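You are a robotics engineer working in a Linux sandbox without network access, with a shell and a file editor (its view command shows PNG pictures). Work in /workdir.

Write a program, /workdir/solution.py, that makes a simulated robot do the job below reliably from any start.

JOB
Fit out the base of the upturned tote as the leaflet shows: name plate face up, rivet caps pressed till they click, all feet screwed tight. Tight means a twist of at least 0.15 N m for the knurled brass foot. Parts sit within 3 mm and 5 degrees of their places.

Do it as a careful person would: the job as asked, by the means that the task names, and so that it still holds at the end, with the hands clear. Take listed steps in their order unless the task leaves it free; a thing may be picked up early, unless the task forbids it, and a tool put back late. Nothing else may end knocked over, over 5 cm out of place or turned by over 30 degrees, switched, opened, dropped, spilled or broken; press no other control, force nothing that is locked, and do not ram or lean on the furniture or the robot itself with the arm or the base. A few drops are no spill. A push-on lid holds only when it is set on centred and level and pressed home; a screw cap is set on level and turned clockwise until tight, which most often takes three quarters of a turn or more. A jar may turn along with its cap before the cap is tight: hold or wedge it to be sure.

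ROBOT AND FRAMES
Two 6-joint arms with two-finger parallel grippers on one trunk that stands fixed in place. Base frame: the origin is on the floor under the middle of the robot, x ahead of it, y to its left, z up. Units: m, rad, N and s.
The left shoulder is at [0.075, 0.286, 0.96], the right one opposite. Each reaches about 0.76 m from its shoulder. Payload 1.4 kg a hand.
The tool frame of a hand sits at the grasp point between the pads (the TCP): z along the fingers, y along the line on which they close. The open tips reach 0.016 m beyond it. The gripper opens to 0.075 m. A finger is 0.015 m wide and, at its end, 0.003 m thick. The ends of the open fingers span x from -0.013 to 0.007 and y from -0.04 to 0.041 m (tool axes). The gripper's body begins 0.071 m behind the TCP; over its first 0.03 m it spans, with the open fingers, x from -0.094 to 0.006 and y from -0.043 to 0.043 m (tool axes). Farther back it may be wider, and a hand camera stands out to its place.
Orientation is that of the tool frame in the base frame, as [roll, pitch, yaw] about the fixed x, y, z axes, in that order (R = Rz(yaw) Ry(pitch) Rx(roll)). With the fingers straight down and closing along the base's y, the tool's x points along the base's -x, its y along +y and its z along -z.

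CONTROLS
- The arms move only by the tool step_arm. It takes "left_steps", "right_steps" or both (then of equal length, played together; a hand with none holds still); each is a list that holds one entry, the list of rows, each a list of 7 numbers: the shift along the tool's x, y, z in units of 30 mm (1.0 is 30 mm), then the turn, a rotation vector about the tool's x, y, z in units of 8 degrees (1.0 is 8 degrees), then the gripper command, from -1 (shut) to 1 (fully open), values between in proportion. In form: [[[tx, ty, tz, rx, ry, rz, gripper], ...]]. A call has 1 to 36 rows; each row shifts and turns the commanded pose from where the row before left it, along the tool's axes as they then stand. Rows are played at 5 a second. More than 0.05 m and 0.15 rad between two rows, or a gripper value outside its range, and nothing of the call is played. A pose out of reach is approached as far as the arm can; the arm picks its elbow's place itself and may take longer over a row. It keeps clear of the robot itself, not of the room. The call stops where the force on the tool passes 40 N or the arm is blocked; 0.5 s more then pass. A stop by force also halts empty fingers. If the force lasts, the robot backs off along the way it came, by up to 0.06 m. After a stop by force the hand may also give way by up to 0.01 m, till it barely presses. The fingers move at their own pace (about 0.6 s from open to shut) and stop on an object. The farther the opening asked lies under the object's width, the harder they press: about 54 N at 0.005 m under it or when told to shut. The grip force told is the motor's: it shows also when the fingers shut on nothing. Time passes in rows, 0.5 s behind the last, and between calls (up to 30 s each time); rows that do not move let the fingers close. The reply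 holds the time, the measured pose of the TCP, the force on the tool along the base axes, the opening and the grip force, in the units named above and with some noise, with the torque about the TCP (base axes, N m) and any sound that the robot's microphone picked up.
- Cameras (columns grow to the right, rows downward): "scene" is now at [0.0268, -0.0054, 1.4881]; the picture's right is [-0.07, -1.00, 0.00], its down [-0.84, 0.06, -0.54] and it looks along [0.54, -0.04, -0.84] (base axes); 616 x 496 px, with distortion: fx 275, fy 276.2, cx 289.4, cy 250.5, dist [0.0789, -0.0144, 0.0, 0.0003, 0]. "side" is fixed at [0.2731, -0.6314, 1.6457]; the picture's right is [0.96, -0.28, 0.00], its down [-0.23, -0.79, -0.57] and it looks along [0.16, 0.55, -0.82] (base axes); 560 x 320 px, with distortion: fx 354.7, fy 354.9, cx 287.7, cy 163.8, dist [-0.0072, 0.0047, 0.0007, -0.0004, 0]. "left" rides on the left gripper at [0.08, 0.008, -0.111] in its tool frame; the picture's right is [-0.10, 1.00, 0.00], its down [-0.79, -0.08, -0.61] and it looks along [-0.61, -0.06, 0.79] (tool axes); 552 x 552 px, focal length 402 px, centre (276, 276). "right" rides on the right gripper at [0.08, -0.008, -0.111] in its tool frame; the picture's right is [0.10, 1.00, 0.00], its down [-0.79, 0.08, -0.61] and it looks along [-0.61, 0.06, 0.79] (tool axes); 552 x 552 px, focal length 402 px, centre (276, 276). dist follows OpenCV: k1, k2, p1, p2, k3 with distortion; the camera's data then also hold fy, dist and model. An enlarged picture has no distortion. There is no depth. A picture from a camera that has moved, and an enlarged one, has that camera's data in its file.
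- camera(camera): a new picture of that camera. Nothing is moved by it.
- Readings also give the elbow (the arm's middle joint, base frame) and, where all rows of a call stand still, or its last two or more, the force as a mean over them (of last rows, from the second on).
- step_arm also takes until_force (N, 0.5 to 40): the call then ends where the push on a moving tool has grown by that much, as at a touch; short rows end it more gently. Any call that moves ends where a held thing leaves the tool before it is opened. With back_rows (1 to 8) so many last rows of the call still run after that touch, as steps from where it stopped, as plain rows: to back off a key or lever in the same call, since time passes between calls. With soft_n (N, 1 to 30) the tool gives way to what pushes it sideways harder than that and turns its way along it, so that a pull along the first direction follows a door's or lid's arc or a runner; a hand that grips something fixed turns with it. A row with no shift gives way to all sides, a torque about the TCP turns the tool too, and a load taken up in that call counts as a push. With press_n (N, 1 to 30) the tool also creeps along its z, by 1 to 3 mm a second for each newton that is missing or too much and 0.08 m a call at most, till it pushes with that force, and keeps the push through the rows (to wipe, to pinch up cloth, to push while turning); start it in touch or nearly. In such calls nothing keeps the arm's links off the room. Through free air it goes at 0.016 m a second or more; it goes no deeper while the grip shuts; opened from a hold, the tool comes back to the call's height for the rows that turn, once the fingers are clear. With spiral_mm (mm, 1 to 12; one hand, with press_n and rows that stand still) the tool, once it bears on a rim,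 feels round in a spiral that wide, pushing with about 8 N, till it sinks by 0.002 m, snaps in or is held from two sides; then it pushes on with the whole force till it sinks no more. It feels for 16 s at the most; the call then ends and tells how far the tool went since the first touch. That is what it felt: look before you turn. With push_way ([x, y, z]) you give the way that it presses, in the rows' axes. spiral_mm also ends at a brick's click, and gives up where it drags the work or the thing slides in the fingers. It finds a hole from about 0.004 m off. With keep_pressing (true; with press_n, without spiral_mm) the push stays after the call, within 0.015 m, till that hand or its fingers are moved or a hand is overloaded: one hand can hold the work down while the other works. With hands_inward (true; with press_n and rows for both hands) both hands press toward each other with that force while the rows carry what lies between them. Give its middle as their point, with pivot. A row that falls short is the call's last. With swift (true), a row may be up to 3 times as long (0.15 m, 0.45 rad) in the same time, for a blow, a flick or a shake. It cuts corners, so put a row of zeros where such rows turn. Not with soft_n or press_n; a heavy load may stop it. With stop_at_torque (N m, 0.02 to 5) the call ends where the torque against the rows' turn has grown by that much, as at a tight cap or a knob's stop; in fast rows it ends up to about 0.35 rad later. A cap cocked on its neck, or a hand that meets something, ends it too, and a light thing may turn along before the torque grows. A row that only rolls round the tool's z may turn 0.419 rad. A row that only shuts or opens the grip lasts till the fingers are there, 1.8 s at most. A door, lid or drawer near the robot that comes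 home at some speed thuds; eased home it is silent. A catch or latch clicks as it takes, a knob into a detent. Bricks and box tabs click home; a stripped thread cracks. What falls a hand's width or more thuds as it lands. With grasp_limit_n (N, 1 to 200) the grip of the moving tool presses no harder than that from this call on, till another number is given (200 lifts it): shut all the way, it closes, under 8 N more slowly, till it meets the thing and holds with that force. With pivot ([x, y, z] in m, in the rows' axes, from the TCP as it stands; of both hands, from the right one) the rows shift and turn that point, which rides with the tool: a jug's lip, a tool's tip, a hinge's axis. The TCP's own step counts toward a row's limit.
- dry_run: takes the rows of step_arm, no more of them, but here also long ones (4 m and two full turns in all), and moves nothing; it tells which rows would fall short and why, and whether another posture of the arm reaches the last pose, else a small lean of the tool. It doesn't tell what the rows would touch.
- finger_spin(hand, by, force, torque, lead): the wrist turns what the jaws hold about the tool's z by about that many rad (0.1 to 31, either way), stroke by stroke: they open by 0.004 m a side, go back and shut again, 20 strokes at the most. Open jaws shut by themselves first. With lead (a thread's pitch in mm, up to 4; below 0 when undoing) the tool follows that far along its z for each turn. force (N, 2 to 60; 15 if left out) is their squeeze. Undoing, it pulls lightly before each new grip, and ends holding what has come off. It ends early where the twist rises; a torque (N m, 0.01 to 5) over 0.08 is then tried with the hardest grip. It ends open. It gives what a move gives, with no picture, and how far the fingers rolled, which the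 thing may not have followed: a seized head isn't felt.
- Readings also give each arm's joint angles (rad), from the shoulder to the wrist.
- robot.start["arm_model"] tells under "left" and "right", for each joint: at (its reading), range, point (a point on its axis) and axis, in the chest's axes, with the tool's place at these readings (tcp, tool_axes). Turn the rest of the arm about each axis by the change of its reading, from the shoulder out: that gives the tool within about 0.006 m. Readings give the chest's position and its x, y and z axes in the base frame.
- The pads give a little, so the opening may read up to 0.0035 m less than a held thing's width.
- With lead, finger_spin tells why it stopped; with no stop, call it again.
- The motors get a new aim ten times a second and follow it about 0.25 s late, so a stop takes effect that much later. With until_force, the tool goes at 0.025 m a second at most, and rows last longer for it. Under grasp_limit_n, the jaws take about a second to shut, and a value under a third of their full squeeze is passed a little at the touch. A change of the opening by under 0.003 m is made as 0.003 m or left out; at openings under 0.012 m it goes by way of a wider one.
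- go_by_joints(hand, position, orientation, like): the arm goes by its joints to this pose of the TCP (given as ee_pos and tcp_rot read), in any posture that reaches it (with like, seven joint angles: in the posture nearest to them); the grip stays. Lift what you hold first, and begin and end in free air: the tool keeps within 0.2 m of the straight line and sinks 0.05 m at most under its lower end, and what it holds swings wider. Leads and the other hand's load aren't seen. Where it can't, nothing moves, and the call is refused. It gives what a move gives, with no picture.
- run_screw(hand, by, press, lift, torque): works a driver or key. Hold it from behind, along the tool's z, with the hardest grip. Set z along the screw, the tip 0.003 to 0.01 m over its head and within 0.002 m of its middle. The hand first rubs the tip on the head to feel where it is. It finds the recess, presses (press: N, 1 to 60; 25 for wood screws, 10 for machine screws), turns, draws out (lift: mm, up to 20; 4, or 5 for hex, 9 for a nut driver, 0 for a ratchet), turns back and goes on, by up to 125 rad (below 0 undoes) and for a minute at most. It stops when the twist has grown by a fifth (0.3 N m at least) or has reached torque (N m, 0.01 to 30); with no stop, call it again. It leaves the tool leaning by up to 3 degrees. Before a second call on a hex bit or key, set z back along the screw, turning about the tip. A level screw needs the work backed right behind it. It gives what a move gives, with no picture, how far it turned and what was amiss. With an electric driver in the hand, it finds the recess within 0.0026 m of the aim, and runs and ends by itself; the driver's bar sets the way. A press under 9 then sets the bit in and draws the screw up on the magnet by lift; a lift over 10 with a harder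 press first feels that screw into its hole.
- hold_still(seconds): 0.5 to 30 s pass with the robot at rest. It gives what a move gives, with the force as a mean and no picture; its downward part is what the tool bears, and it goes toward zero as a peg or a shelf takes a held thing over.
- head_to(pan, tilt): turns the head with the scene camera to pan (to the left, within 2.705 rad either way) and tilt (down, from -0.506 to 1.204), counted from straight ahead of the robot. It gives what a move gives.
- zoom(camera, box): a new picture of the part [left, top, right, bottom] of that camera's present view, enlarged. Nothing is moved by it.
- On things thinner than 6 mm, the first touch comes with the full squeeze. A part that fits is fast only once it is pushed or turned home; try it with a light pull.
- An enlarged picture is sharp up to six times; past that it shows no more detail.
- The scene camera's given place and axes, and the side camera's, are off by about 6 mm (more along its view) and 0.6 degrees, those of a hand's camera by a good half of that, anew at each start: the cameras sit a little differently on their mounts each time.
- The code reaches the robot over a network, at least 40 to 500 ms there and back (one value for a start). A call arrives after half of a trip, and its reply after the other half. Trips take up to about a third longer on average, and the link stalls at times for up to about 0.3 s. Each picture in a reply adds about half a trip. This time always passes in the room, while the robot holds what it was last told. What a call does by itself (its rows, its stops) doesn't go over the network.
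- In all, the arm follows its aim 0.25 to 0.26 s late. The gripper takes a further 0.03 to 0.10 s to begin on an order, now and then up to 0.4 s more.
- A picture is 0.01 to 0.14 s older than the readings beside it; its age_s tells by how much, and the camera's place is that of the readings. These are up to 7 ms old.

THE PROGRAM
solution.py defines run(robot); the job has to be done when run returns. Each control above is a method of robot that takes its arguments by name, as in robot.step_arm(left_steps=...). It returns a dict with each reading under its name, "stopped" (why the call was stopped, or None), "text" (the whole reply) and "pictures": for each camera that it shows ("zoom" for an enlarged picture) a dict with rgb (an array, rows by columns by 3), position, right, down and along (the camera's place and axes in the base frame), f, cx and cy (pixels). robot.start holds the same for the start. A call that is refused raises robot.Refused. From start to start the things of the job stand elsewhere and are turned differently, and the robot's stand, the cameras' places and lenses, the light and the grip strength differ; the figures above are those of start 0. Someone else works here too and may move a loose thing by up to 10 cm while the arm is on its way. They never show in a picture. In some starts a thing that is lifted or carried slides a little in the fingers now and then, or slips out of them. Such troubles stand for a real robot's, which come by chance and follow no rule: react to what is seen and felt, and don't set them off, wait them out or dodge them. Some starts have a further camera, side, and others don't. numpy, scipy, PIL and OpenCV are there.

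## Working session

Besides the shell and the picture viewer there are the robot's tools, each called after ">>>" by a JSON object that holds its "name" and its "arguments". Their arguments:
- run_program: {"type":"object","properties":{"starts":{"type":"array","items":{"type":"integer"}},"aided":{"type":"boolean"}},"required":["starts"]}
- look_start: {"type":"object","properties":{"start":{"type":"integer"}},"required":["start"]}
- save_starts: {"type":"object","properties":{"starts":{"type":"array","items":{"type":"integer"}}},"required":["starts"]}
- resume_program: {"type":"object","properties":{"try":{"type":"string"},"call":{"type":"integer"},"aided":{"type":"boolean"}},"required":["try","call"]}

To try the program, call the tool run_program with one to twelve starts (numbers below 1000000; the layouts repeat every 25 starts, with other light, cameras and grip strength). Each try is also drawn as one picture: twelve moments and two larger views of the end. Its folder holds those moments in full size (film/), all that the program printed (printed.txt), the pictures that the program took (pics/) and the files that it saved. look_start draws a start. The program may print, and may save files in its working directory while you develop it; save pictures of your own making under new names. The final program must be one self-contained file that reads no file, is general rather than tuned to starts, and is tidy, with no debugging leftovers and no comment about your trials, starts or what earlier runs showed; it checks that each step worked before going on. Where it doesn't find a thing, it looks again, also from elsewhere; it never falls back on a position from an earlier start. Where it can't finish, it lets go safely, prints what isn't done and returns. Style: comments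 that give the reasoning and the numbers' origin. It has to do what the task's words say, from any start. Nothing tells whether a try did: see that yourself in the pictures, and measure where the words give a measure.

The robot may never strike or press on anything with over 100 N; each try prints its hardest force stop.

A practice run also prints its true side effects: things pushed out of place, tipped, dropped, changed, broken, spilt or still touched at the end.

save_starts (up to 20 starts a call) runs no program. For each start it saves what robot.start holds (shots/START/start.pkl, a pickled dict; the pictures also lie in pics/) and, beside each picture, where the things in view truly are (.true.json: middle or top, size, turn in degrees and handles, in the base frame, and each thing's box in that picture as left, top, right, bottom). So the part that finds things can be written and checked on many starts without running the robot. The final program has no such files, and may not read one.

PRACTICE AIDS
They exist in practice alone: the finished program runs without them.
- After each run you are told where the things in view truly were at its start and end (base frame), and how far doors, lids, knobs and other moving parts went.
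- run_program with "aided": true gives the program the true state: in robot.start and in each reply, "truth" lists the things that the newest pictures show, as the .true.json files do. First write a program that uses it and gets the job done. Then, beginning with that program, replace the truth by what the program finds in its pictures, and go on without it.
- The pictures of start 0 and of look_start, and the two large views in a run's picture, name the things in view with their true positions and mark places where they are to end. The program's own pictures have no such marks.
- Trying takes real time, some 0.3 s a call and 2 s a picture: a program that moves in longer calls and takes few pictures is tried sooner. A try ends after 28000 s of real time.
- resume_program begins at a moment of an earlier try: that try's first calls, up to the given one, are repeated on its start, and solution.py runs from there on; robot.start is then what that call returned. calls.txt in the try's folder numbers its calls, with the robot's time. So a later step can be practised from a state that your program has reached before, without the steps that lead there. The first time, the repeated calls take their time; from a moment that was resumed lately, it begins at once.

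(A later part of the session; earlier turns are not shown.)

```bash
cd /workdir && ls && wc -l src/* && cat tools/build.py && cat dev/common.py dev/t16.py
```

```text
__pycache__
dev
lib.py
pics
runs
shots
solution.py
src
src_bak1
src_bak2
src_bak3
start0
tmp
tools
    77 src/a_geom.py
    27 src/b_dims.py
   215 src/c_view.py
   220 src/d_arm.py
    70 src/e_rig.py
   110 src/f_move.py
   203 src/g_parts.py
   359 src/h_bench.py
   172 src/i_hands.py
   230 src/i_survey.py
   308 src/j_work.py
   252 src/k_job.py
  2243 total
import glob,sys
src=''.join(open(f).read() for f in sorted(glob.glob('/workdir/src/*.py')))
open('/workdir/tmp/core.py','w').write(src)
if len(sys.argv)>1:
    src+='\n\n'+''.join(open(f).read() for f in sys.argv[1:])
open('/workdir/solution.py','w').write(src)
import pickle, time
np.set_printoptions(precision=4,suppress=True,linewidth=200)
class Spy:
    """keeps the truth and the pictures"""
    def __init__(s,robot): s.r=robot; s.start=robot.start; s.Refused=robot.Refused; s.things=list(robot.start.get('truth') or []); s.n=0; s.pic=None
    def __getattr__(s,name):
        def f(**k):
            r=getattr(s.r,name)(**k); s.n+=1
            if r.get('truth'): s.things=r['truth']
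            if r.get('pictures'): s.pic=list(r['pictures'].values())[0]
            return r
        return f
def draw(kind,view,T,img=None,col=(0,255,0),k=1):
    img=cv2.resize(view.rgb[...,::-1],None,fx=k,fy=k,interpolation=cv2.INTER_CUBIC) if img is None else img
    C=inv(view.T)@T
    for u,v in np.clip((view.pixels(apply(C,outline(kind,view,C)[0]))+0.5)*k-0.5,-1e4,1e4): cv2.circle(img,(int(u*16),int(v*16)),10,col,-1,cv2.LINE_AA,4)
    return img
class Dev(Job):
    verbose=False
    def __init__(s,robot):
        super().__init__(Spy(robot)); s.log=[]; s.off=s.all=None
    def look(s,camera,box=None):
        view=super().look(camera,box); arm=s.arms.get(camera); s.view=view
        s.log.append(dict(n=s.robot.n,cam=camera,box=box,pic=s.robot.pic,T=view.T,truth=s.robot.things,tote=s.bench.tote and s.bench.tote.T,H=s.H if s.held else None,
                          M=inv(arm.camera_in_tool) if arm else None,read=arm and arm.read,q=arm and arm.q,way=arm and arm.way,cast=s.casts.get(camera),width=arm.width if arm else None))
        return view
    def note(s,*w):
        if w[0] in ('tote','held','view','bench','sink') and not s.verbose: return
        if w[0]=='dab': w=w+(s.tr(s.held.kind.name,(s.view.T@inv(s.view.stance[0].camera_in_tool))[:3,3]) or [0]*4)[1:4] if isinstance(s.tr(s.held.kind.name),tuple) else w
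        print(s.robot.n,*[(x*1000).round(1).tolist() if isinstance(x,np.ndarray) else x for x in w])
    def find(s,name,near=None,things=None):
        L=[t for t in (things or s.robot.things) if name in t['name']]
        if near is not None: L.sort(key=lambda t:norm(np.array(t['centre'])[:2]-near[:2]))
        return L[0] if L else None
    def tr(s,name,near=None):
        t=s.find(name,near); b=s.find('bag')
        if not t or not b: return None
        return name,(apply(inv(flat(*b['centre'][:2],TOTE_Z,rad(b['yaw']))),t['centre'])*1000).round(1).tolist(),round(t['yaw']-b['yaw'],1),t['tilt'],'bag',b['centre'],b['yaw'],b['tilt']
    def say(s,arm,tag=''):
        ex=[l for l in s.reply['text'].split('\n') if not any(l.startswith(x) for x in('time','left_','right_','chest','head','left joints','right joints','stops so'))]
        T=arm.tool
        print(s.robot.n,tag,s.reply['time'],T[:3,3],'z',T[:3,2].round(3),'yaw',round(np.degrees(np.arctan2(-T[0,1],T[1,1])),1),'F',arm.force,'T',arm.torque,'w',arm.width,arm.squeeze,ex)
    def shot(s,tag):
        v=s.view; img=None
        for k,at in s.bench.landmarks()+s.bench.fitted: img=draw(k,v,s.bench.tote.T@at,img,(255,0,0),k=2)
        if s.held: img=draw(s.held.kind,v,v.T@inv(v.stance[0].camera_in_tool)@s.H,img,k=2)
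        cv2.imwrite(f'{s.robot.n:04d}_{tag}.jpg',img)
    def from_truth(s,things):
        b=s.bench; g=lambda n:[t for t in things if n in t['name']]
        t=g('plate')[0]; P=s.off@flat(*t['centre'][:2],REST_Z,rad(t['yaw']))
        b.loose=[Thing(PLATE,P,.004,.001,.005,.02)]+[Thing(RUNNER,s.off@flat(*t['centre'][:2],REST_Z,rad(t['yaw'])),.004,.001,.005,.02) for t in g('runner')]
        for k in (FOOT,CAP):
            for t in g(k.name):
                T=flat(*t['centre'][:2],BOARD_Z if t['centre'][2]>0.751 else TABLE_Z,0)
                if t['tilt']>170: T=T@frame(rot([np.pi,0,0]),(0,0,k.height))
                elif t['tilt']>10:
                    d=np.sign(t['centre'][0]-b.board[0,3]); T=frame(rot([0,d*rad(t['tilt']),0]),t['centre'])@frame(p=(0,0,-k.height/2))
                b.loose.append(Thing(k,s.off@T,.004,.001,0.005 if t['tilt'] in (0,180) else 0.1,0))
    def startup(s,hands):
        s.all={(t['name'],tuple(t['centre'])):t for t in s.robot.things}
        s.find_bench()
        for h in hands:
            a=s.arms[h]; s.calibrate(a)
            print(h,'misfit',np.round(max(s.calibration.misfits),1))
        for l in s.log: s.all.update({(t['name'],tuple(t['centre'])):t for t in l['truth']})
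        s.all=list(s.all.values())
        if s.all:
            t=s.find('bag',None,s.all); T=s.bench.tote.T; T0=flat(*t['centre'][:2],TOTE_Z,heading(T)+wrap(rad(t['yaw'])-heading(T),np.pi))
            s.off=T@inv(T0); s.from_truth(s.all); print(s.robot.n,'off',T[:3,3]-T0[:3,3],heading(s.off))
        s.keep(); pickle.dump(s.calibration,open('cal.pkl','wb')) if 0 else 0
    def keep(s,name='state'):
        d=dict(err={h:a.error for h,a in s.arms.items()},mount={h:a.mount for h,a in s.arms.items()},jaw={h:a.jaw for h,a in s.arms.items()},scene=s.calibration.scene,places=s.calibration.places,off=s.off,all=s.all,
               board=s.bench.board,tote=(s.bench.tote.T,s.bench.tote.covariance),casts=s.casts,loose=[(p.kind.name,p.T,p.covariance) for p in s.bench.loose],fitted=[(k.name,T) for k,T in s.bench.fitted],
               held=s.held and (s.held.kind.name,s.held.T,s.held.covariance),H=s.H)
        pickle.dump(d,open(name+'.pkl','wb')); print('kept',name,'at call',s.robot.n)
    def save(s): pickle.dump(s.log,open('log.pkl','wb')); pickle.dump({k:v for k,v in s.robot.start.items()},open('start.pkl','wb'))
    def restore(s,path):
        d=pickle.load(open(f'/workdir/runs/{path}.pkl','rb')); c=s.calibration; b=s.bench; K={k.name:k for k in (FOOT,CAP,PLATE,RUNNER)}
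        def thing(n,T,cov): t=Thing(K.get(n),T); t.covariance=cov; return t
        for h,a in s.arms.items(): a.error=d['err'][h]; a.mount=d['mount'][h]; a.jaw=d['jaw'][h]
        c.scene=d['scene']; c.places=d['places']; s.off=d['off']; s.all=d['all']
        b.board=d['board']; b.tote=thing(None,*d['tote']); s.casts=d['casts']; b.loose=[thing(*p) for p in d['loose']]; b.fitted=[(K[n],T) for n,T in d['fitted']]
        s.held=d['held'] and thing(*d['held']); s.H=d['H']
    def finish(s,kind,seat):
        s.shot('set_'+kind.name); super().finish(kind,seat); s.shot('done_'+kind.name)
        print(s.robot.n,'DONE',s.tr(kind.name,(inv(s.off)@s.bench.tote.T@seat)[:3,3]) if s.off is not None else kind.name,'t',s.reply['time'],'cpu',round(time.process_time()))
    def call(s,control,**k):
        r=super().call(control,**k)
        if 'heard' in r['text'].lower(): print(s.robot.n,'HEARD',r['text'].lower().split('heard')[1][:60].split('\n')[0])
        if r['stopped'] and 'stop_at_torque' not in k: print(s.robot.n,'STOPPED',r['stopped'])
        return r
    def steps(s):
        for kind,seats in STEPS.items():
            for i,seat in enumerate(s.hardest_first(seats)):
                if any(k is kind and norm((at-seat)[:2,3])<0.005 for k,at in s.bench.fitted): continue
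                if not s.fit(kind,seat): print('GAVE UP'); return
                s.keep(f'{kind.name}{i}')
        for a in s.arms.values(): s.park(a)
import os
START=int(os.getcwd().split('start')[-1].split('_')[0]) if 'start' in os.getcwd() else -1
def run(robot):
    s=Dev(robot)
    try:
        s.startup(['left','right']); b=s.bench
        b.loose=[]; s.search(); s.keep('found'); s.steps()
    finally: s.save()
```

```bash
cd /workdir && cat src/a_geom.py src/b_dims.py src/c_view.py
```

```text
import functools
import itertools

import cv2
import numpy as np
from scipy.optimize import least_squares
from scipy.spatial.transform import Rotation

HANDS = ("left", "right")
UP = np.array([0.0, 0.0, 1.0])
rad = np.radians


def vec(*values):
    return np.array(values, float)


def norm(v):
    return float(np.linalg.norm(v))


def unit(v):
    return np.asarray(v, float) / np.linalg.norm(v)


def rot(rotvec):
    return cv2.Rodrigues(np.asarray(rotvec, float))[0]


def rot_z(angle):
    return rot([0.0, 0.0, angle])


def rotvec(R):
    return Rotation.from_matrix(R).as_rotvec()


def frame(R=None, p=(0.0, 0.0, 0.0)):
    T = np.eye(4)
    if R is not None:
        T[:3, :3] = R
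    T[:3, 3] = p
    return T


def flat(x, y, z, yaw):
    """A level frame."""
    return frame(rot_z(yaw), (x, y, z))


def inv(T):
    return frame(T[:3, :3].T, -T[:3, :3].T @ T[:3, 3])


def apply(T, points):
    return np.asarray(points, float) @ T[:3, :3].T + T[:3, 3]


def nudge(x):
    """The small motion of a 6-vector: shift, then rotation vector."""
    return frame(rot(x[3:6]), x[:3])


def unnudge(T):
    return np.r_[T[:3, 3], rotvec(T[:3, :3])]


def shifted(T, by):
    return frame(T[:3, :3], T[:3, 3] + by)


def heading(T):
    return float(np.arctan2(T[1, 0], T[0, 0]))


def wrap(angle, period=2 * np.pi):
    return (angle + period / 2) % period - period / 2


# ---------------------------------------------------------------------------------------------------------------
# Sizes of the bench, the kit and the hand (m), measured in enlarged pictures. Where things stand is always looked up.
# ---------------------------------------------------------------------------------------------------------------
TABLE_Z = 0.740
BOARD_Z = 0.749
REST_Z = 0.757                      # top of the slats on which the plate and the runners wait
PLINTH_Z = 0.761                    # top of the wooden plate under the tote
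HANDLES_Z = 0.780
TOTE_Z = 0.8745                     # leather face of the tote; the tote's frame lies in its middle, x along its length
BOARD_HALF = vec(0.370, 0.150)
MAT_HALF = vec(0.368, 0.1458)       # the blue mat on the board
TOTE_HALF = vec(0.120, 0.060)
PLINTH_HALF = vec(0.135, 0.078)
HANDLES_HALF = vec(0.052, 0.079)
STITCH_HALF = vec(0.1142, 0.0545)   # the white seam round the leather face
STUDS = [vec(x, y, 0.0) for x in (0.086, -0.086) for y in (0.037, -0.037)]
POSTS = [vec(x, 0.0, 0.0) for x in (0.031, -0.031)]
# In the board's frame (x along it to the robot's right): the four slats, and the room behind it that the leaflet takes.
FIXTURES = ([(0.245 + x, 0.075, (0.005, 0.025), REST_Z) for x in (-0.02, 0.02)]
            + [(-0.255 + x, 0.045, (0.005, 0.068), REST_Z) for x in (-0.059, 0.059)] + [(0, 0.45, (0.6, 0.2), 1.03)])

JAW_OPEN = 0.075
TIP_Z = 0.016                       # the fingers end this far beyond the TCP
TIP_CORNER = vec(0.007, 0.0016, 0.0135)  # corner of a fingertip nearest to the camera; y counts from the pad's face
DOWN = np.diag([-1.0, 1.0, -1.0])   # fingers down, camera on the robot's side


# ---------------------------------------------------------------------------------------------------------------
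# Pictures
# ---------------------------------------------------------------------------------------------------------------
class View:
    """One picture, its camera, and colour maps that shadows hardly change.

    blue   = log(B/R): about -0.8 on leather, -0.5 on wood, 0 on grey things, +0.25 on the mat.
    yellow = log(G/R) - 0.42 blue: near 0 on all of those and 0.1 to 0.25 on brass.
    """

    def __init__(self, picture):
        self.rgb = np.asarray(picture["rgb"])
        axes = np.array([picture["right"], picture["down"], picture["along"]], float).T
        self.told = frame(Rotation.from_matrix(axes).as_matrix(), picture["position"])
        self.T = self.told              # replaced by the calibrated pose where there is one
        self.f = float(picture["f"])
        self.focal = vec(self.f, picture.get("fy", self.f))
        self.centre = vec(picture["cx"], picture["cy"]) - 0.5
        self.dist = np.array(picture.get("dist", np.zeros(5)), float)
        smooth = np.log(cv2.GaussianBlur(self.rgb.astype(np.float32) + 4, (0, 0), 0.7))
        self.light = smooth.mean(2)
        self.blue = smooth[..., 2] - smooth[..., 0]
        self.yellow = smooth[..., 1] - smooth[..., 0] - 0.42 * self.blue
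        self.hidden = np.zeros(self.light.shape, np.uint8)

    def balance(self, cast):
        """Takes out the camera's colour cast."""
        self.blue, self.yellow = self.blue - np.float32(cast[0]), self.yellow - np.float32(cast[1])

    def pixels(self, X):
        """Pixels of points in the camera's frame."""
        n = X[..., :2] / np.maximum(X[..., 2:], 1e-3)
        if self.dist.any():
            k1, k2, _, _, k3 = self.dist
            r2 = np.minimum((n ** 2).sum(-1, keepdims=True), 3.0)
            n = n * (1 + r2 * (k1 + r2 * (k2 + r2 * k3)))
        return n * self.focal + self.centre

    def project(self, points):
        return self.pixels(apply(inv(self.T), points))

    def rays(self, uv):
        """Directions through pixels, in the camera's frame, scaled to z = 1."""
        n = (np.asarray(uv, float) - self.centre) / self.focal
        if self.dist.any():
            n = cv2.undistortPoints(n.reshape(-1, 1, 2), np.eye(3), self.dist).reshape(n.shape)
        return np.concatenate([n, np.ones_like(n[..., :1])], -1)

    def on_level(self, uv, z):
        """Where the rays through pixels meet the height z."""
        d = self.rays(uv) @ self.T[:3, :3].T
        return self.T[:3, 3] + d * (z - self.T[2, 3]) / np.minimum(d[..., 2:], -1e-3)

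    def sample(self, image, uv):
        """Values of a map at a grid of pixels; NaN outside the picture."""
        uv = uv.astype(np.float32)
        return cv2.remap(image, uv[..., 0], uv[..., 1], cv2.INTER_LINEAR,
                         borderMode=cv2.BORDER_CONSTANT, borderValue=(np.nan,) * 4)


class Rectangle:
    """A level rectangle of known size and height whose sides can be followed in a picture."""

    def __init__(self, half, z, pitch, response):
        self.z, self.pitch, self.response = z, pitch, response
        # Middle, direction, outward normal and half length of each side.
        self.sides = ([(vec(0, s * half[1], 0), vec(1, 0, 0), vec(0, s, 0), half[0]) for s in (1, -1)]
                      + [(vec(s * half[0], 0, 0), vec(0, 1, 0), vec(s, 0, 0), half[1]) for s in (1, -1)])
        self.points = np.array([(side, *(middle + t * along)) for side, (middle, along, _, length) in enumerate(self.sides)
                                for t in np.arange(-length, length, 6 * pitch)])

    def marks(self, view, C, reach, slant):
        """Points on the sides as rows (side, x/z, y/z). C is the rectangle's supposed pose in the camera. The strip
        round each side is laid flat and searched for the best straight line within reach (m) and slant (rad)."""
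        marks = []
        step = self.pitch * (0.2 if reach < 0.006 else 0.5)
        for side, (middle, along, out, half) in enumerate(self.sides):
            t = np.arange(-half + 0.004, half - 0.004, self.pitch)
            width = reach + half * slant + 6 * self.pitch
            d = np.arange(-width, width, step)
            X = apply(C, middle + t[:, None, None] * along + d[None, :, None] * out)
            uv = np.where(X[..., 2:] > 0.03, view.pixels(X), -9)
            shown = view.sample(1 - view.hidden.astype(np.float32), uv) > 0.99
            maps = [cv2.blur(np.nan_to_num(view.sample(image, uv)), (1, 5)) for image in (view.blue, view.yellow, view.light)]
            margin = round(4 * self.pitch / step)
            shown = cv2.erode(shown.astype(np.uint8), np.ones((5, 2 * margin + 1)), borderValue=0) > 0
            response = np.where(shown, self.response(*maps, lambda image, by: np.roll(image, -round(by / step), 1)), 0)
            best = (1.2, None, None)    # about ten rows of a clear line
            for s in np.arange(-slant, slant + 1e-9, step / half):
                shear = np.float32([[1, s * self.pitch / step, s * t[0] / step], [0, 1, 0]])
                score = cv2.warpAffine(np.minimum(response, 0.25).astype(np.float32), shear, response.shape[::-1],
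                                       flags=cv2.INTER_LINEAR | cv2.WARP_INVERSE_MAP).sum(0) * (np.abs(d) <= reach)
                if score.max() > best[0]:
                    best = (score.max(), s, d[score.argmax()])
            if best[1] is None:
                continue
            near = np.abs(d[None] - best[2] - best[1] * t[:, None]) < 2 * self.pitch
            weight = response ** 2 * near * (shown | ~near).all(1, keepdims=True)
            for i in range(0, len(t), 6):
                w = weight[i:i + 6]
                if (w.max(1) > 0.04 ** 2).sum() >= 4:
                    X = apply(C, middle + (along * (w.sum(1) @ t[i:i + 6]) + out * (w.sum(0) @ d)) / w.sum())
                    marks.append((side, X[0] / X[2], X[1] / X[2]))
        return np.array(marks).reshape(-1, 3)

    def errors(self, marks, C, f):
        """Pixel distances of the marks from the sides, if the rectangle lies at C."""
        lines = np.array([np.cross(apply(C, middle), C[:3, :3] @ along) for middle, along, _, _ in self.sides])
        lines = (lines / np.linalg.norm(lines[:, :2], axis=1)[:, None])[marks[:, 0].astype(int)]
        return ((lines[:, :2] * marks[:, 1:]).sum(1) + lines[:, 2]) * f

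    def information(self, marks, C, f):
        """The information matrix of the pose C, for a small motion in the camera's axes. A mark is good to 0.2 px, but
        a whole view to no better than 0.3 mm and 0.1 degrees, which is what the calibration leaves unexplained."""
        errors = self.errors(marks, C, f)
        J = np.array([self.errors(marks, nudge(d * 1e-6) @ C, f) - errors for d in np.eye(6)]).T / 1e-6 / 0.2
        return np.linalg.inv(np.linalg.inv(J.T @ J + np.eye(6)) + np.diag(np.r_[[0.0003] * 3, rad([0.1] * 3)] ** 2))

    def fit(self, view, C, reach=0.008):
        """The pose in the camera, its information matrix and the number of sides seen; or None."""
        doubt = np.r_[[reach / 2] * 3, [reach * 2] * 3]
        x = np.zeros(6)
        for window in [reach] * (reach > 0.012) + [min(reach, 0.008), 0.002]:
            marks = self.marks(view, nudge(x) @ C, window, window / self.sides[0][3] * 0.8)
            if len(marks) < 8:
                return None
            x = least_squares(lambda x: np.r_[self.errors(marks, nudge(x) @ C, view.f) / 0.2, x / doubt], x,
                              x_scale=doubt, loss="soft_l1", f_scale=2, max_nfev=30).x
        C = nudge(x) @ C
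        marks = marks[np.abs(self.errors(marks, C, view.f)) < 0.6]
        seen = np.bincount(marks[:, 0].astype(int), minlength=4) >= 4
        marks = marks[seen[marks[:, 0].astype(int)]]
        return (C, self.information(marks, C, view.f), int(seen.sum())) if seen.any() else None


def seam_response(blue, yellow, light, beyond):
    """A pale ridge with the same leather on both flanks."""
    flanks = np.array([beyond(blue, by) for by in (0.0024, -0.0024, 0.0036, -0.0036)])
    leather = (flanks.max(0) < -0.35) & (np.ptp(flanks, axis=0) < 0.17) & (np.abs(yellow) < 0.13)
    return np.maximum(blue - flanks.max(0) - 0.03, 0) * leather


def mat_response(blue, yellow, light, beyond):
    """A step from the blue mat to wood, which is lighter than the runners and less yellow than brass."""
    inner, outer = ([beyond(image, by) for image in (blue, yellow, light)] for by in (-0.005, 0.005))
    mat_to_wood = (inner[0] > -0.1) & (inner[0] - outer[0] > 0.3) & (outer[2] > inner[2] - 0.1) & (outer[1] - inner[1] < 0.09)
    return np.maximum(beyond(blue, -0.001) - beyond(blue, 0.001) - 0.03, 0) * mat_to_wood


SEAM = Rectangle(STITCH_HALF, TOTE_Z, 0.001, seam_response)
MAT = Rectangle(MAT_HALF, BOARD_Z, 0.002, mat_response)


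def aim_at_mat(view, C):
    """The turn of the camera, within 8 degrees, that best lays the mat's sides (at C) on steps from blue to wood."""
    inner, outer = (apply(C, [p + by * MAT.sides[int(side)][2] for side, *p in MAT.points]) for by in (-0.012, 0.012))
    blue = cv2.GaussianBlur(np.clip(view.blue, -0.3, 0.1), (0, 0), view.f / 150) + np.where(view.hidden, np.nan, 0).astype(np.float32)
    turns = rad(np.array(list(itertools.product(np.arange(-8, 8.1, 0.7), np.arange(-8, 8.1, 0.7), np.arange(-7, 7.1, 1.4)))))
    R = Rotation.from_rotvec(turns).as_matrix().transpose(0, 2, 1)
    score = np.nansum(view.sample(blue, view.pixels(inner @ R)) - view.sample(blue, view.pixels(outer @ R)), 1)
    return frame(rot(turns[np.argmax(score - 60 * (turns ** 2).sum(1))]))


def fingertips(view, M, width):
    """Rays to the corners of both fingertips, or None unless both stand dark against plain wood or leather."""
    rays = []
    for side in (-1, 1):
        u, v = view.pixels(apply(M, TIP_CORNER * (1, side, 1) + (0, side * width / 2, 0))).round().astype(int)
        patch = view.rgb[v - 28:v + 36, u - 30:u + 30, 0].astype(np.float32)
        patch = cv2.resize(cv2.GaussianBlur(patch, (0, 0), 0.5), None, fx=8, fy=8, interpolation=cv2.INTER_CUBIC)
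        finger, ground = np.percentile(patch, (4, 60))
        dark = cv2.morphologyEx((patch < (finger + ground) / 2).astype(np.uint8), cv2.MORPH_OPEN, np.ones((9, 9)))
        _, labels = cv2.connectedComponents(dark)
        if ground < 1.7 * finger or not labels[-1].any():
            return None
        rows, columns = np.nonzero(labels == np.bincount(labels[-1][labels[-1] > 0]).argmax())
        top, middle = rows.min(), int(columns[rows < rows.min() + 16].mean())
        if top < 56 or not 56 < middle < patch.shape[1] - 56 or top > len(patch) - 56 or (rows < top + 24).sum() > 1400:
            return None
        beyond = patch[top - 56:top - 20, middle - 56:middle + 56]
        if beyond.min() < 0.75 * beyond.max() or view.blue[v - 28 + (top - 36) // 8, u - 30 + middle // 8] > -0.25:
            return None
        # The edge lies halfway between the brightness of the finger and that of the ground just beyond it.
        window = patch[top - 32:top + 48, middle - 48:middle + 48]
        rows, columns = np.nonzero(window < (np.median(beyond) + np.percentile(window, 5)) / 2)
        tip = vec(middle - 48 + columns[rows < rows.min() + 16].mean() + 0.5, top - 32 + rows.min()) / 8 - 0.5
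        rays.append(view.rays(tip + (u - 30, v - 28)))
    return np.array(rays)


def patches(view, image, z, half, pitch):
    """Yields (contrast, pose) of the level rectangles at the height z that stand out most in a map, best first. The
    contrast is taken against the most similar of the four neighbouring strips, so that corners and bands count little."""
    middle, reach = vec(0.45, -0.07, z), 0.62
    grid = middle + np.stack(np.meshgrid(*[np.arange(-reach, reach, pitch)] * 2, [0.0]), -1)[:, :, 0]
    uv = np.where(apply(inv(view.T), grid)[..., 2:] > 0.03, view.project(grid), -9)
    level = np.nan_to_num(view.sample(np.where(view.hidden, 0, image).astype(np.float32), uv))
    (a, b), rim = np.round(half / pitch).astype(int), int(np.ceil((0.003 + 0.1 * half[1]) / pitch))
    best, yaws = np.full(level.shape, -np.inf), np.zeros(level.shape)
    for yaw in np.arange(-180, 0, 2) if a > b else [0]:
        turn = cv2.getRotationMatrix2D((reach / pitch,) * 2, float(yaw), 1)
        turned = cv2.warpAffine(level, turn, level.shape)
        sides, ends = cv2.blur(turned, (2 * a + 1, 2 * rim + 1)), cv2.blur(turned, (2 * rim + 1, 2 * b + 1))
        around = np.max([np.roll(strips, way * (n + rim + 2), axis) for way in (-1, 1)
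                         for strips, n, axis in ((sides, b, 0), (ends, a, 1))], 0)
        contrast = cv2.warpAffine(cv2.blur(turned, (2 * a + 1, 2 * b + 1)) - around, turn, level.shape, flags=cv2.WARP_INVERSE_MAP)
        yaws, best = np.where(contrast > best, rad(yaw), yaws), np.maximum(contrast, best)
    best[(np.abs(grid - middle)[..., :2] > (0.35, 0.6 - half[0])).any(-1)] = -np.inf
    while True:
        at = np.unravel_index(best.argmax(), best.shape)
        T = flat(*grid[at], yaws[at])
        yield best[at], T
        best[(np.abs(apply(inv(T), grid)[..., :2]) < 1.5 * half + 0.004).all(-1)] = -np.inf
```

```bash
cd /workdir && cat src/d_arm.py src/e_rig.py src/f_move.py
```

```text
# ---------------------------------------------------------------------------------------------------------------
# Arms: kinematics, and calibration against the bench
# ---------------------------------------------------------------------------------------------------------------
JOINTS = [0, 1, 3, 4, 5, 6]         # the third of the seven readings is a dummy


def adjoint(T):
    """Carries a small motion (shift, turn) from the frame of T into the frame that T is given in."""
    R, p = T[:3, :3], T[:3, 3]
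    return np.block([[R, np.cross(p, R.T).T], [np.zeros((3, 3)), R]])


class Arm:
    """One arm. "Read" poses and angles are those of the motors; "true" ones have the calibrated error added.

    The error has 16 terms: six joint offsets, the sag per N m of the three pitch joints, the play of the first joint,
    and six for how the camera sits on the hand.
    """
    PRIOR = np.r_[np.zeros(6), rad([0.03, 0.2, 0.3, -0.12]), np.zeros(6)]
    SPREAD = np.r_[rad([1.0, 1.0, 2.5, 2.5, 2.5, 3.0]), rad([0.08, 0.3, 0.4, 0.04]), 0.004, 0.004, 0.008, rad([0.3] * 3)]
    STIFFNESS = vec(80, 80, 75, 11, 10, 10)     # N m/rad, from the force readings against the lag of each joint
    FRICTION = vec(1.3, 7.3, 4.9, 3.2, 0.6, 2.5) / 1000     # rad by which each joint trails its command, from small steps

    def __init__(self, start, hand, view):
        model = start["arm_model"][hand]
        chest = frame(np.array(start["chest axes"], float).T, start["chest position"])
        self.hand = hand
        self.at = np.array(model["at"])[JOINTS]
        self.limits = np.array(model["range"])[JOINTS].T
        self.limits[0, 2] = 0.45        # the elbow is straight at 0.24, and near there it moves wildly for small steps
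        self.points = apply(chest, np.array(model["point"])[JOINTS])
        self.axes = np.array([unit(chest[:3, :3] @ a) for a in np.array(model["axis"])[JOINTS]])
        self.tool_at = chest @ frame(Rotation.from_matrix(np.array(model["tool_axes"]).T).as_matrix(), model["tcp"])
        self.base = self.points[0]
        self.error = self.PRIOR.copy()
        self.way = 0.0                  # the way the first joint last turned, which takes up its play
        self.q = None
        self.command = None             # joint angles asked of it while it bears on something
        self.lead = np.zeros(6)         # what is added to the command to make up for the friction
        self.setbacks = []              # tool poses at which something went wrong
        self.note(start)
        self.jaw = min(self.width, JAW_OPEN) if start[hand + "_grasp_force"] < 5 else 0.0
        self.mount = inv(self.read) @ view.told
        self.lens = view.f, len(view.rgb)

    def note(self, reply):
        q = np.array(reply[self.hand + "_joint angles"])[JOINTS]
        if self.q is not None:
            self.way = float(np.clip(self.way + (q[0] - self.q[0]) / abs(self.PRIOR[9]), -1, 1))
        self.q = q
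        self.read = frame(Rotation.from_euler("xyz", reply[self.hand + "_tcp_rot"]).as_matrix(), reply[self.hand + "_ee_pos"])
        self.width = reply[self.hand + "_width"]
        self.squeeze = reply[self.hand + "_grasp_force"]
        self.force = np.array(reply.get(self.hand + "_mean force", reply[self.hand + "_wrist_force"]), float)
        self.torque = np.array(reply[self.hand + "_torque"], float)

    def chain(self, q):
        """The tool's pose, and a point and the axis of each joint."""
        R, p = np.eye(3), np.zeros(3)
        points, axes = np.empty((6, 3)), np.empty((6, 3))
        for i in range(6):
            points[i], axes[i] = R @ self.points[i] + p, R @ self.axes[i]
            R = R @ rot(self.axes[i] * (q[i] - self.at[i]))
            p = points[i] - R @ self.points[i]
        return frame(R, p) @ self.tool_at, points, axes

    def error_map(self, q, way):
        """The matrix that turns the first ten error terms into errors of the joint angles."""
        tool, points, axes = self.chain(q)
        masses = [(1.2, (points[1] + points[2]) / 2), (1.0, (points[2] + points[3]) / 2),
                  (1.5, apply(tool, (-0.044, 0, -0.14)))]      # rough; the sag terms take up the scale
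        B = np.eye(6, 10)
        for j in (1, 2, 3):
            moment = sum(m * (c - points[j]) for m, c in masses[j - 1:]) * 9.81
            B[j, 5 + j] = moment[0] * axes[j, 1] - moment[1] * axes[j, 0]
        B[0, 9] = way
        return B

    def true_angles(self, q, way=0.0):
        return q + self.error_map(q, way) @ self.error[:10]

    def true_pose(self, q, way=0.0):
        return self.chain(self.true_angles(q, way))[0]

    @property
    def correction(self):
        """Takes read poses near the present one to true poses."""
        return self.true_pose(self.q, self.way) @ inv(self.chain(self.q)[0])

    @property
    def tool(self):
        return self.correction @ self.read

    @property
    def camera_in_tool(self):
        return self.mount @ nudge(self.error[10:])

    def give(self, q, point, force, torque=(0, 0, 0)):
        """How far the command must lie beyond the joint angles q for the hand to exert a force at a point."""
        _, points, axes = self.chain(self.true_angles(q))
        return (np.cross(axes, point - points) @ force + axes @ torque) / self.STIFFNESS

    def solve(self, T, seed=None, margin=0.04):
        """Read joint angles that put the tool truly at T, or None if they lie within margin of a joint's end."""
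        if seed is None:
            azimuth = np.arctan2(*(T[:3, 3] - 0.2 * T[:3, 2] - self.base)[1::-1])
            seed = vec(azimuth * self.axes[0, 2], 0.6, 1.4, 1.0, np.pi / 2, 0.0)
            tool, _, axes = self.chain(seed)
            own_x = tool[:3, :3].T @ T[:3, 0]
            seed[5] = np.clip(np.arctan2(own_x[1], own_x[0]) * (axes[5] @ tool[:3, 2]), -2, 2)
        q = np.array(seed, float)
        low, high = self.limits[0] + margin, self.limits[1] - margin
        last = np.inf
        for i in range(30):
            if i < 8:
                offset = self.true_angles(q) - q
            tool, points, axes = self.chain(q + offset)
            miss = np.r_[T[:3, 3] - tool[:3, 3], 0.3 * cv2.Rodrigues(T[:3, :3] @ tool[:3, :3].T)[0].ravel()]
            if norm(miss) < 3e-5:
                return q
            if i > 4 and norm(miss) > 0.93 * last:
                return None
            last = norm(miss)
            J = np.vstack([np.cross(axes, tool[:3, 3] - points).T, 0.3 * axes.T])
            step = np.linalg.solve(J.T @ J + 1e-6 * np.eye(6), J.T @ miss)
            q = np.clip(q + step * min(1.0, 0.5 / np.abs(step).max()), low, high)
        return None


def stance_at(arm, q, way=0.0):
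    """What the error of a hand's camera depends on."""
    return arm, arm.error_map(q, way), q


class Calibration:
    """Fits both arms' errors, the scene camera's error and the places of the mat and the tote to all views of them and
    of the fingertips. Both are level rectangles of known size, so a view of either gives the camera's pose against it.

    The unknowns, in order: 16 for each arm, 6 for the scene camera, and x, y and yaw for the mat and for the tote.
    """
    TARGETS = (MAT, SEAM)
    SPREAD = np.r_[Arm.SPREAD, Arm.SPREAD, 0.005, 0.005, 0.012, rad([0.5] * 3), [0.05, 0.05, 0.2] * 2]
    COLUMNS = {"left": slice(0, 16), "right": slice(16, 32)}

    def __init__(self, arms):
        self.arms = arms
        self.scene = np.zeros(6)
        self.places = np.zeros((2, 3))
        self.covariance = np.diag(self.SPREAD ** 2)
        self.views = []
        self.tips = []

    def place(self, i):
        x, y, yaw = self.places[i]
        return flat(x, y, self.TARGETS[i].z, yaw)

    def camera(self, view):
        """The true pose of a picture's camera."""
        if view.stance is None:
            return view.told @ nudge(self.scene)
        arm, B, q = view.stance
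        return arm.chain(q + B @ arm.error[:10])[0] @ inv(arm.chain(q)[0]) @ view.told @ nudge(arm.error[10:])

    @staticmethod
    def sensitivity(stance, camera):
        """How a hand's camera moves, in its own axes, with each of the arm's error terms."""
        arm, B, q = stance
        _, points, axes = arm.chain(q + B @ arm.error[:10])
        return np.c_[adjoint(inv(camera)) @ np.vstack([np.cross(points, axes).T, axes.T]) @ B, np.eye(6)]

    def measure(self, view, *reaches):
        """Finds the mat and the seam in a picture, each within its reach of where it should be (0: not at all)."""
        view.T, view.fits = self.camera(view), []
        for i, reach in enumerate(reaches):
            C = inv(view.T) @ self.place(i)
            fit = reach and self.TARGETS[i].fit(view, aim_at_mat(view, C) @ C if reach > 0.02 else C, reach)
            if fit:
                view.fits.append((i, *fit))
        if view not in self.views:
            self.views.append(view)

    def update(self):
        """Three Gauss-Newton rounds. A view that fits badly counts for little."""
        prior = np.r_[Arm.PRIOR, Arm.PRIOR, np.zeros(6), self.places.ravel()]
        z = np.r_[self.arms["left"].error, self.arms["right"].error, self.scene, self.places.ravel()]
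        for slack in (400, 100, 25):
            rows, misses = [], []
            for view in self.views:
                view.T = self.camera(view)
                for i, C, information, _ in view.fits:
                    x, y, _ = self.places[i]
                    J = np.zeros((6, len(z)))
                    J[:, 38 + 3 * i:41 + 3 * i] = adjoint(inv(view.T)) @ np.array(
                        [[1, 0, 0, 0, 0, 0], [0, 1, 0, 0, 0, 0], [y, -x, 0, 0, 0, 1]], float).T
                    if view.stance is None:
                        J[:, 32:38] = -np.eye(6)
                    else:
                        J[:, self.COLUMNS[view.stance[0].hand]] = -self.sensitivity(view.stance, view.T)
                    weight = np.linalg.cholesky(information).T
                    rows.append(weight @ J)
                    misses.append(weight @ unnudge(inv(view.T) @ self.place(i) @ inv(C)))
            for arm, width, rays in self.tips:
                for side, ray in zip((-1, 1), rays):
                    X = apply(inv(arm.camera_in_tool), TIP_CORNER * (1, side, 1) + (0, side * width / 2, 0))
                    across = np.c_[np.eye(2), -ray[:2]] / 0.00015
                    J = np.zeros((2, len(z)))
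                    J[:, self.COLUMNS[arm.hand]][:, 10:] = across @ np.c_[-np.eye(3), np.cross(X, np.eye(3)).T]
                    rows.append(J)
                    misses.append(across @ X)
            self.misfits = [norm(miss) for miss in misses]
            trust = [1 / np.sqrt(1 + misfit ** 2 / slack) for misfit in self.misfits]
            J = np.vstack([np.diag(1 / self.SPREAD)] + [t * row for t, row in zip(trust, rows)])
            miss = np.concatenate([(z - prior) / self.SPREAD] + [t * miss for t, miss in zip(trust, misses)])
            self.covariance = np.linalg.inv(J.T @ J)
            z = z - self.covariance @ J.T @ miss
            for hand, columns in self.COLUMNS.items():
                self.arms[hand].error = z[columns]
            self.scene, self.places = z[32:38], z[38:].reshape(2, 3)


# ---------------------------------------------------------------------------------------------------------------
# The robot's controls
# ---------------------------------------------------------------------------------------------------------------
class Rig:
    """Thin layer over the robot: keeps the arms' readings, turns poses into rows, and gives calibrated views."""

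    def __init__(self, robot):
        self.robot = robot
        pictures = {hand: robot.start["pictures"].get(hand) or robot.camera(camera=hand)["pictures"][hand] for hand in HANDS}
        self.arms = {hand: Arm(robot.start, hand, View(pictures[hand])) for hand in HANDS}
        self.calibration = Calibration(self.arms)
        self.casts = {}                 # each camera's colour cast, once it has seen the mat
        self.reply = robot.start
        self.snapped = False            # set by the sound of a cap going home

    def call(self, control, **arguments):
        self.reply = getattr(self.robot, control)(**arguments)
        sounds = "".join(self.reply["text"].lower().split("heard")[1:])
        self.snapped = self.snapped or "snap" in sounds or "click" in sounds
        for arm in self.arms.values():
            if arm.hand + "_ee_pos" in self.reply:
                arm.note(self.reply)
        return self.reply

    def play(self, arm, path, jaws=None, **options):
        """Steps the commanded pose as the path steps from its first pose. Returns why it stopped, or None."""
        rows = []
        for i in range(1, len(path)):
            step = unnudge(inv(path[i - 1]) @ path[i])
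            arm.jaw = arm.jaw if jaws is None else jaws[i - 1]
            rows.append([*map(float, step[:3] / 0.03), *map(float, step[3:] / rad(8)), 2 * float(arm.jaw) / JAW_OPEN - 1])
        for i in range(0, len(rows), 36):
            stopped = self.call("step_arm", **{arm.hand + "_steps": [rows[i:i + 36]]}, **options)["stopped"]
            if stopped:                 # this sets the command back to where the arm is
                arm.command, arm.lead = None, np.zeros(6)
                return stopped
        return None

    def follow(self, arm, path, step=0.048, turn=0.145, **options):
        """Plays a path of joint angles. Each joint's command leads by its friction, the way that it has last turned."""
        poses = []
        for before, q in zip(path[:1] + path, path):
            arm.lead = np.clip(arm.lead + 8 * (q - before), -arm.FRICTION, arm.FRICTION)
            P = arm.chain(q + arm.lead)[0]
            poses += line(poses[-1], P, step, turn)[1:] if poses else [P]
        return self.play(arm, poses, **options)

    def look(self, camera, box=None):
        if box is None:
            view = View(self.robot.camera(camera=camera)["pictures"][camera])
        else:
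            view = View(self.robot.zoom(camera=camera, box=[int(b) for b in box])["pictures"]["zoom"])
        view.balance(self.casts.get(camera, (0, 0)))
        view.stance = None
        if camera in self.arms:
            arm = self.arms[camera]
            view.told = arm.read @ arm.mount    # the place given with the picture strays from the readings by some mm
            view.stance = stance_at(arm, arm.q, arm.way)
            view.hidden = finger_mask(view, inv(arm.camera_in_tool), arm.width)
        view.T = self.calibration.camera(view)
        return view


def line(A, B, step=0.03, turn=0.12):
    """Poses from A to B, both included, with the TCP on a straight line."""
    shift, spin = B[:3, 3] - A[:3, 3], rotvec(A[:3, :3].T @ B[:3, :3])
    n = max(1, int(np.ceil(max(norm(shift) / step, norm(spin) / turn) - 1e-9)))
    return [frame(A[:3, :3] @ rot(spin * i / n), A[:3, 3] + shift * i / n) for i in range(n + 1)]


# ---------------------------------------------------------------------------------------------------------------
# Free room, and moves through it
# ---------------------------------------------------------------------------------------------------------------
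class Trouble(Exception):
    """A step did not come out as it should."""


def attitude(yaw, lean=0.0, tilt=0.0):
    """A hand that points down with its camera behind it as seen along yaw. Lean turns it about the closing line, so
    that the fingers point ahead and the camera sinks; tilt lifts one finger against the other."""
    return rot_z(yaw) @ rot([tilt, 0, 0]) @ rot([0, -lean, 0]) @ DOWN


@functools.lru_cache(maxsize=None)
def hand_hull(width):
    """Balls (x, y, z, radius) on the outside of the hand, in the tool's frame."""
    balls = []
    for side in (-1, 1):
        for z in np.arange(TIP_Z, -0.05, -0.007):
            back = np.interp(z, (-0.047, -0.030, TIP_Z), (-0.085, -0.045, -0.006))
            thick = np.interp(z, (-0.040, TIP_Z), (0.035, 0.003))
            across = np.linspace(0, thick, 2 + int(thick / 0.015))
            balls += [(x, side * (width / 2 + y), z, 0) for x in (back, 0.007) for y in across]
            balls += [(x, side * (width / 2 + y), z, 0) for x in np.arange(-0.001, back, -0.014) for y in (0, thick)]
        rail = max(0.050, width / 2 + 0.035)
        balls += [(x, side * y, z, 0) for x, z in ((-0.094, -0.055), (-0.094, -0.085), (0.006, -0.055), (0.006, -0.085))
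                  for y in np.linspace(0.006, rail, 5)]
        balls += [(x, side * rail, z, 0) for x in np.linspace(-0.077, -0.011, 5) for z in (-0.055, -0.085)]
    balls += [(-0.044, 0, z, 0.034) for z in (-0.10, -0.13)]
    balls += [(0.083, 0, -0.113, 0.023), (0.05, 0, -0.113, 0.010), (0.02, 0, -0.113, 0.010)]     # camera and its rod
    return np.array(balls)


def arm_hull(arm, q, width, load=(), caution=0.0):
    """Balls round the hand, what it carries (balls in the tool's frame), the wrist and the forearm.

    The fingertips are placed by sight, so errors grow with the distance from them: the balls grow by caution times that.
    """
    tool, joints, _ = arm.chain(arm.true_angles(q))
    hand = np.vstack([hand_hull(round(width, 3)), *load])
    links = [joints[4], joints[5]] + [joints[3] + (joints[2] - joints[3]) * t for t in np.linspace(0, 1, 5)]
    from_tips = np.r_[np.minimum(TIP_Z - hand[:, 2], 0.12), [0.12] * len(links)]
    radii = np.r_[hand[:, 3], [0.048] * len(links)] + caution * from_tips
    return np.c_[np.vstack([apply(tool, hand[:, :3]), links]), radii]


def box(T, half, low, high):
    """An upright box round the level frame T, from the height low to high, as (frame's inverse, half sizes)."""
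    return inv(flat(T[0, 3], T[1, 3], (low + high) / 2, heading(T))), vec(half[0], half[1], (high - low) / 2)


def gap(balls, boxes):
    """The least distance between balls and boxes; below zero where they overlap."""
    frames, halves = np.array([b[0] for b in boxes]), np.array([b[1] for b in boxes])
    beyond = np.abs(balls[:, :3] @ frames[:, :3, :3].transpose(0, 2, 1) + frames[:, None, :3, 3]) - halves[:, None]
    distance = np.sqrt((np.maximum(beyond, 0) ** 2).sum(2)) + np.minimum(beyond.max(2), 0)
    return float((distance - balls[:, 3]).min())


# The robot's own deck, and side walls that keep the arms over the bench.
FENCE = [box(flat(-0.06, 0, 0, 0), (0.20, 0.45), 0.5, 0.91),
         box(flat(0.4, 0.76, 0, 0), (1.0, 0.2), 0.5, 1.6), box(flat(0.4, -0.92, 0, 0), (1.0, 0.2), 0.5, 1.6)]


def raised(arm, q, height):
    """Joint angles with the TCP straight over its place at q, the hand leaning outward as far as reach demands."""
    T = arm.true_pose(q)
    if T[2, 3] >= height:
        return q
    outward = np.cross(unit((T[:3, 3] - arm.base) * (1, 1, 0)), UP)
    for lean in rad(np.arange(0, 50, 6)):
        found = arm.solve(frame(rot(outward * lean) @ T[:3, :3], (T[0, 3], T[1, 3], height)), q)
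        if found is not None:
            return found
    return None


def joint_path(stations):
    """Even joint steps through the stations, small enough for one row each."""
    path = [stations[0]]
    for a, b in zip(stations, stations[1:]):
        d = np.abs(b - a)
        n = int(np.ceil(max((d @ (0.6, 0.6, 0.45, 0.25, 0.2, 0.05)) / 0.045, (d[[0, 4, 5]].sum() + abs(sum((b - a)[1:4]))) / 0.13)))
        path += [a + (b - a) * i / n for i in range(1, n + 1)]
    return path


def plan_route(arm, goal, boxes, width, load=()):
    """The lowest joint path to the goal that keeps 25 mm clear (near its ends: as clear as they are). Failing that, the
    one that comes closest to it, if it keeps 10 mm; or None."""
    ends = [(arm.true_pose(q)[:3, 3], gap(arm_hull(arm, q, width, load), boxes)) for q in (arm.q, goal)]
    best = (np.inf, None)
    for height in (0.0, 0.80, 0.84, 0.92, 0.95, 0.98, 1.01, 1.05):
        over = [raised(arm, q, height) for q in (arm.q, goal)]
        if over[0] is None or over[1] is None:
            continue
        halfway = [raised(arm, q, (end[2] + height) / 2) for q, (end, _) in zip((arm.q, goal), ends)]
        path, lack = joint_path([q for q in (arm.q, halfway[0], *over, halfway[1], goal) if q is not None]), 0.0
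        for q in path[1:-1]:
            tcp, room = arm.true_pose(q)[:3, 3], gap(arm_hull(arm, q, width, load), boxes)
            wanted = min([0.025] + [there - 0.003 + 0.1 * norm(tcp - end) for end, there in ends])
            lack = max(lack, wanted - room if room > min(0.010, wanted - 0.002) else np.inf)
            if lack >= best[0]:
                break
        best = min(best, (lack, path), key=lambda route: route[0])
        if lack == 0:
            break
    return best[1]
```

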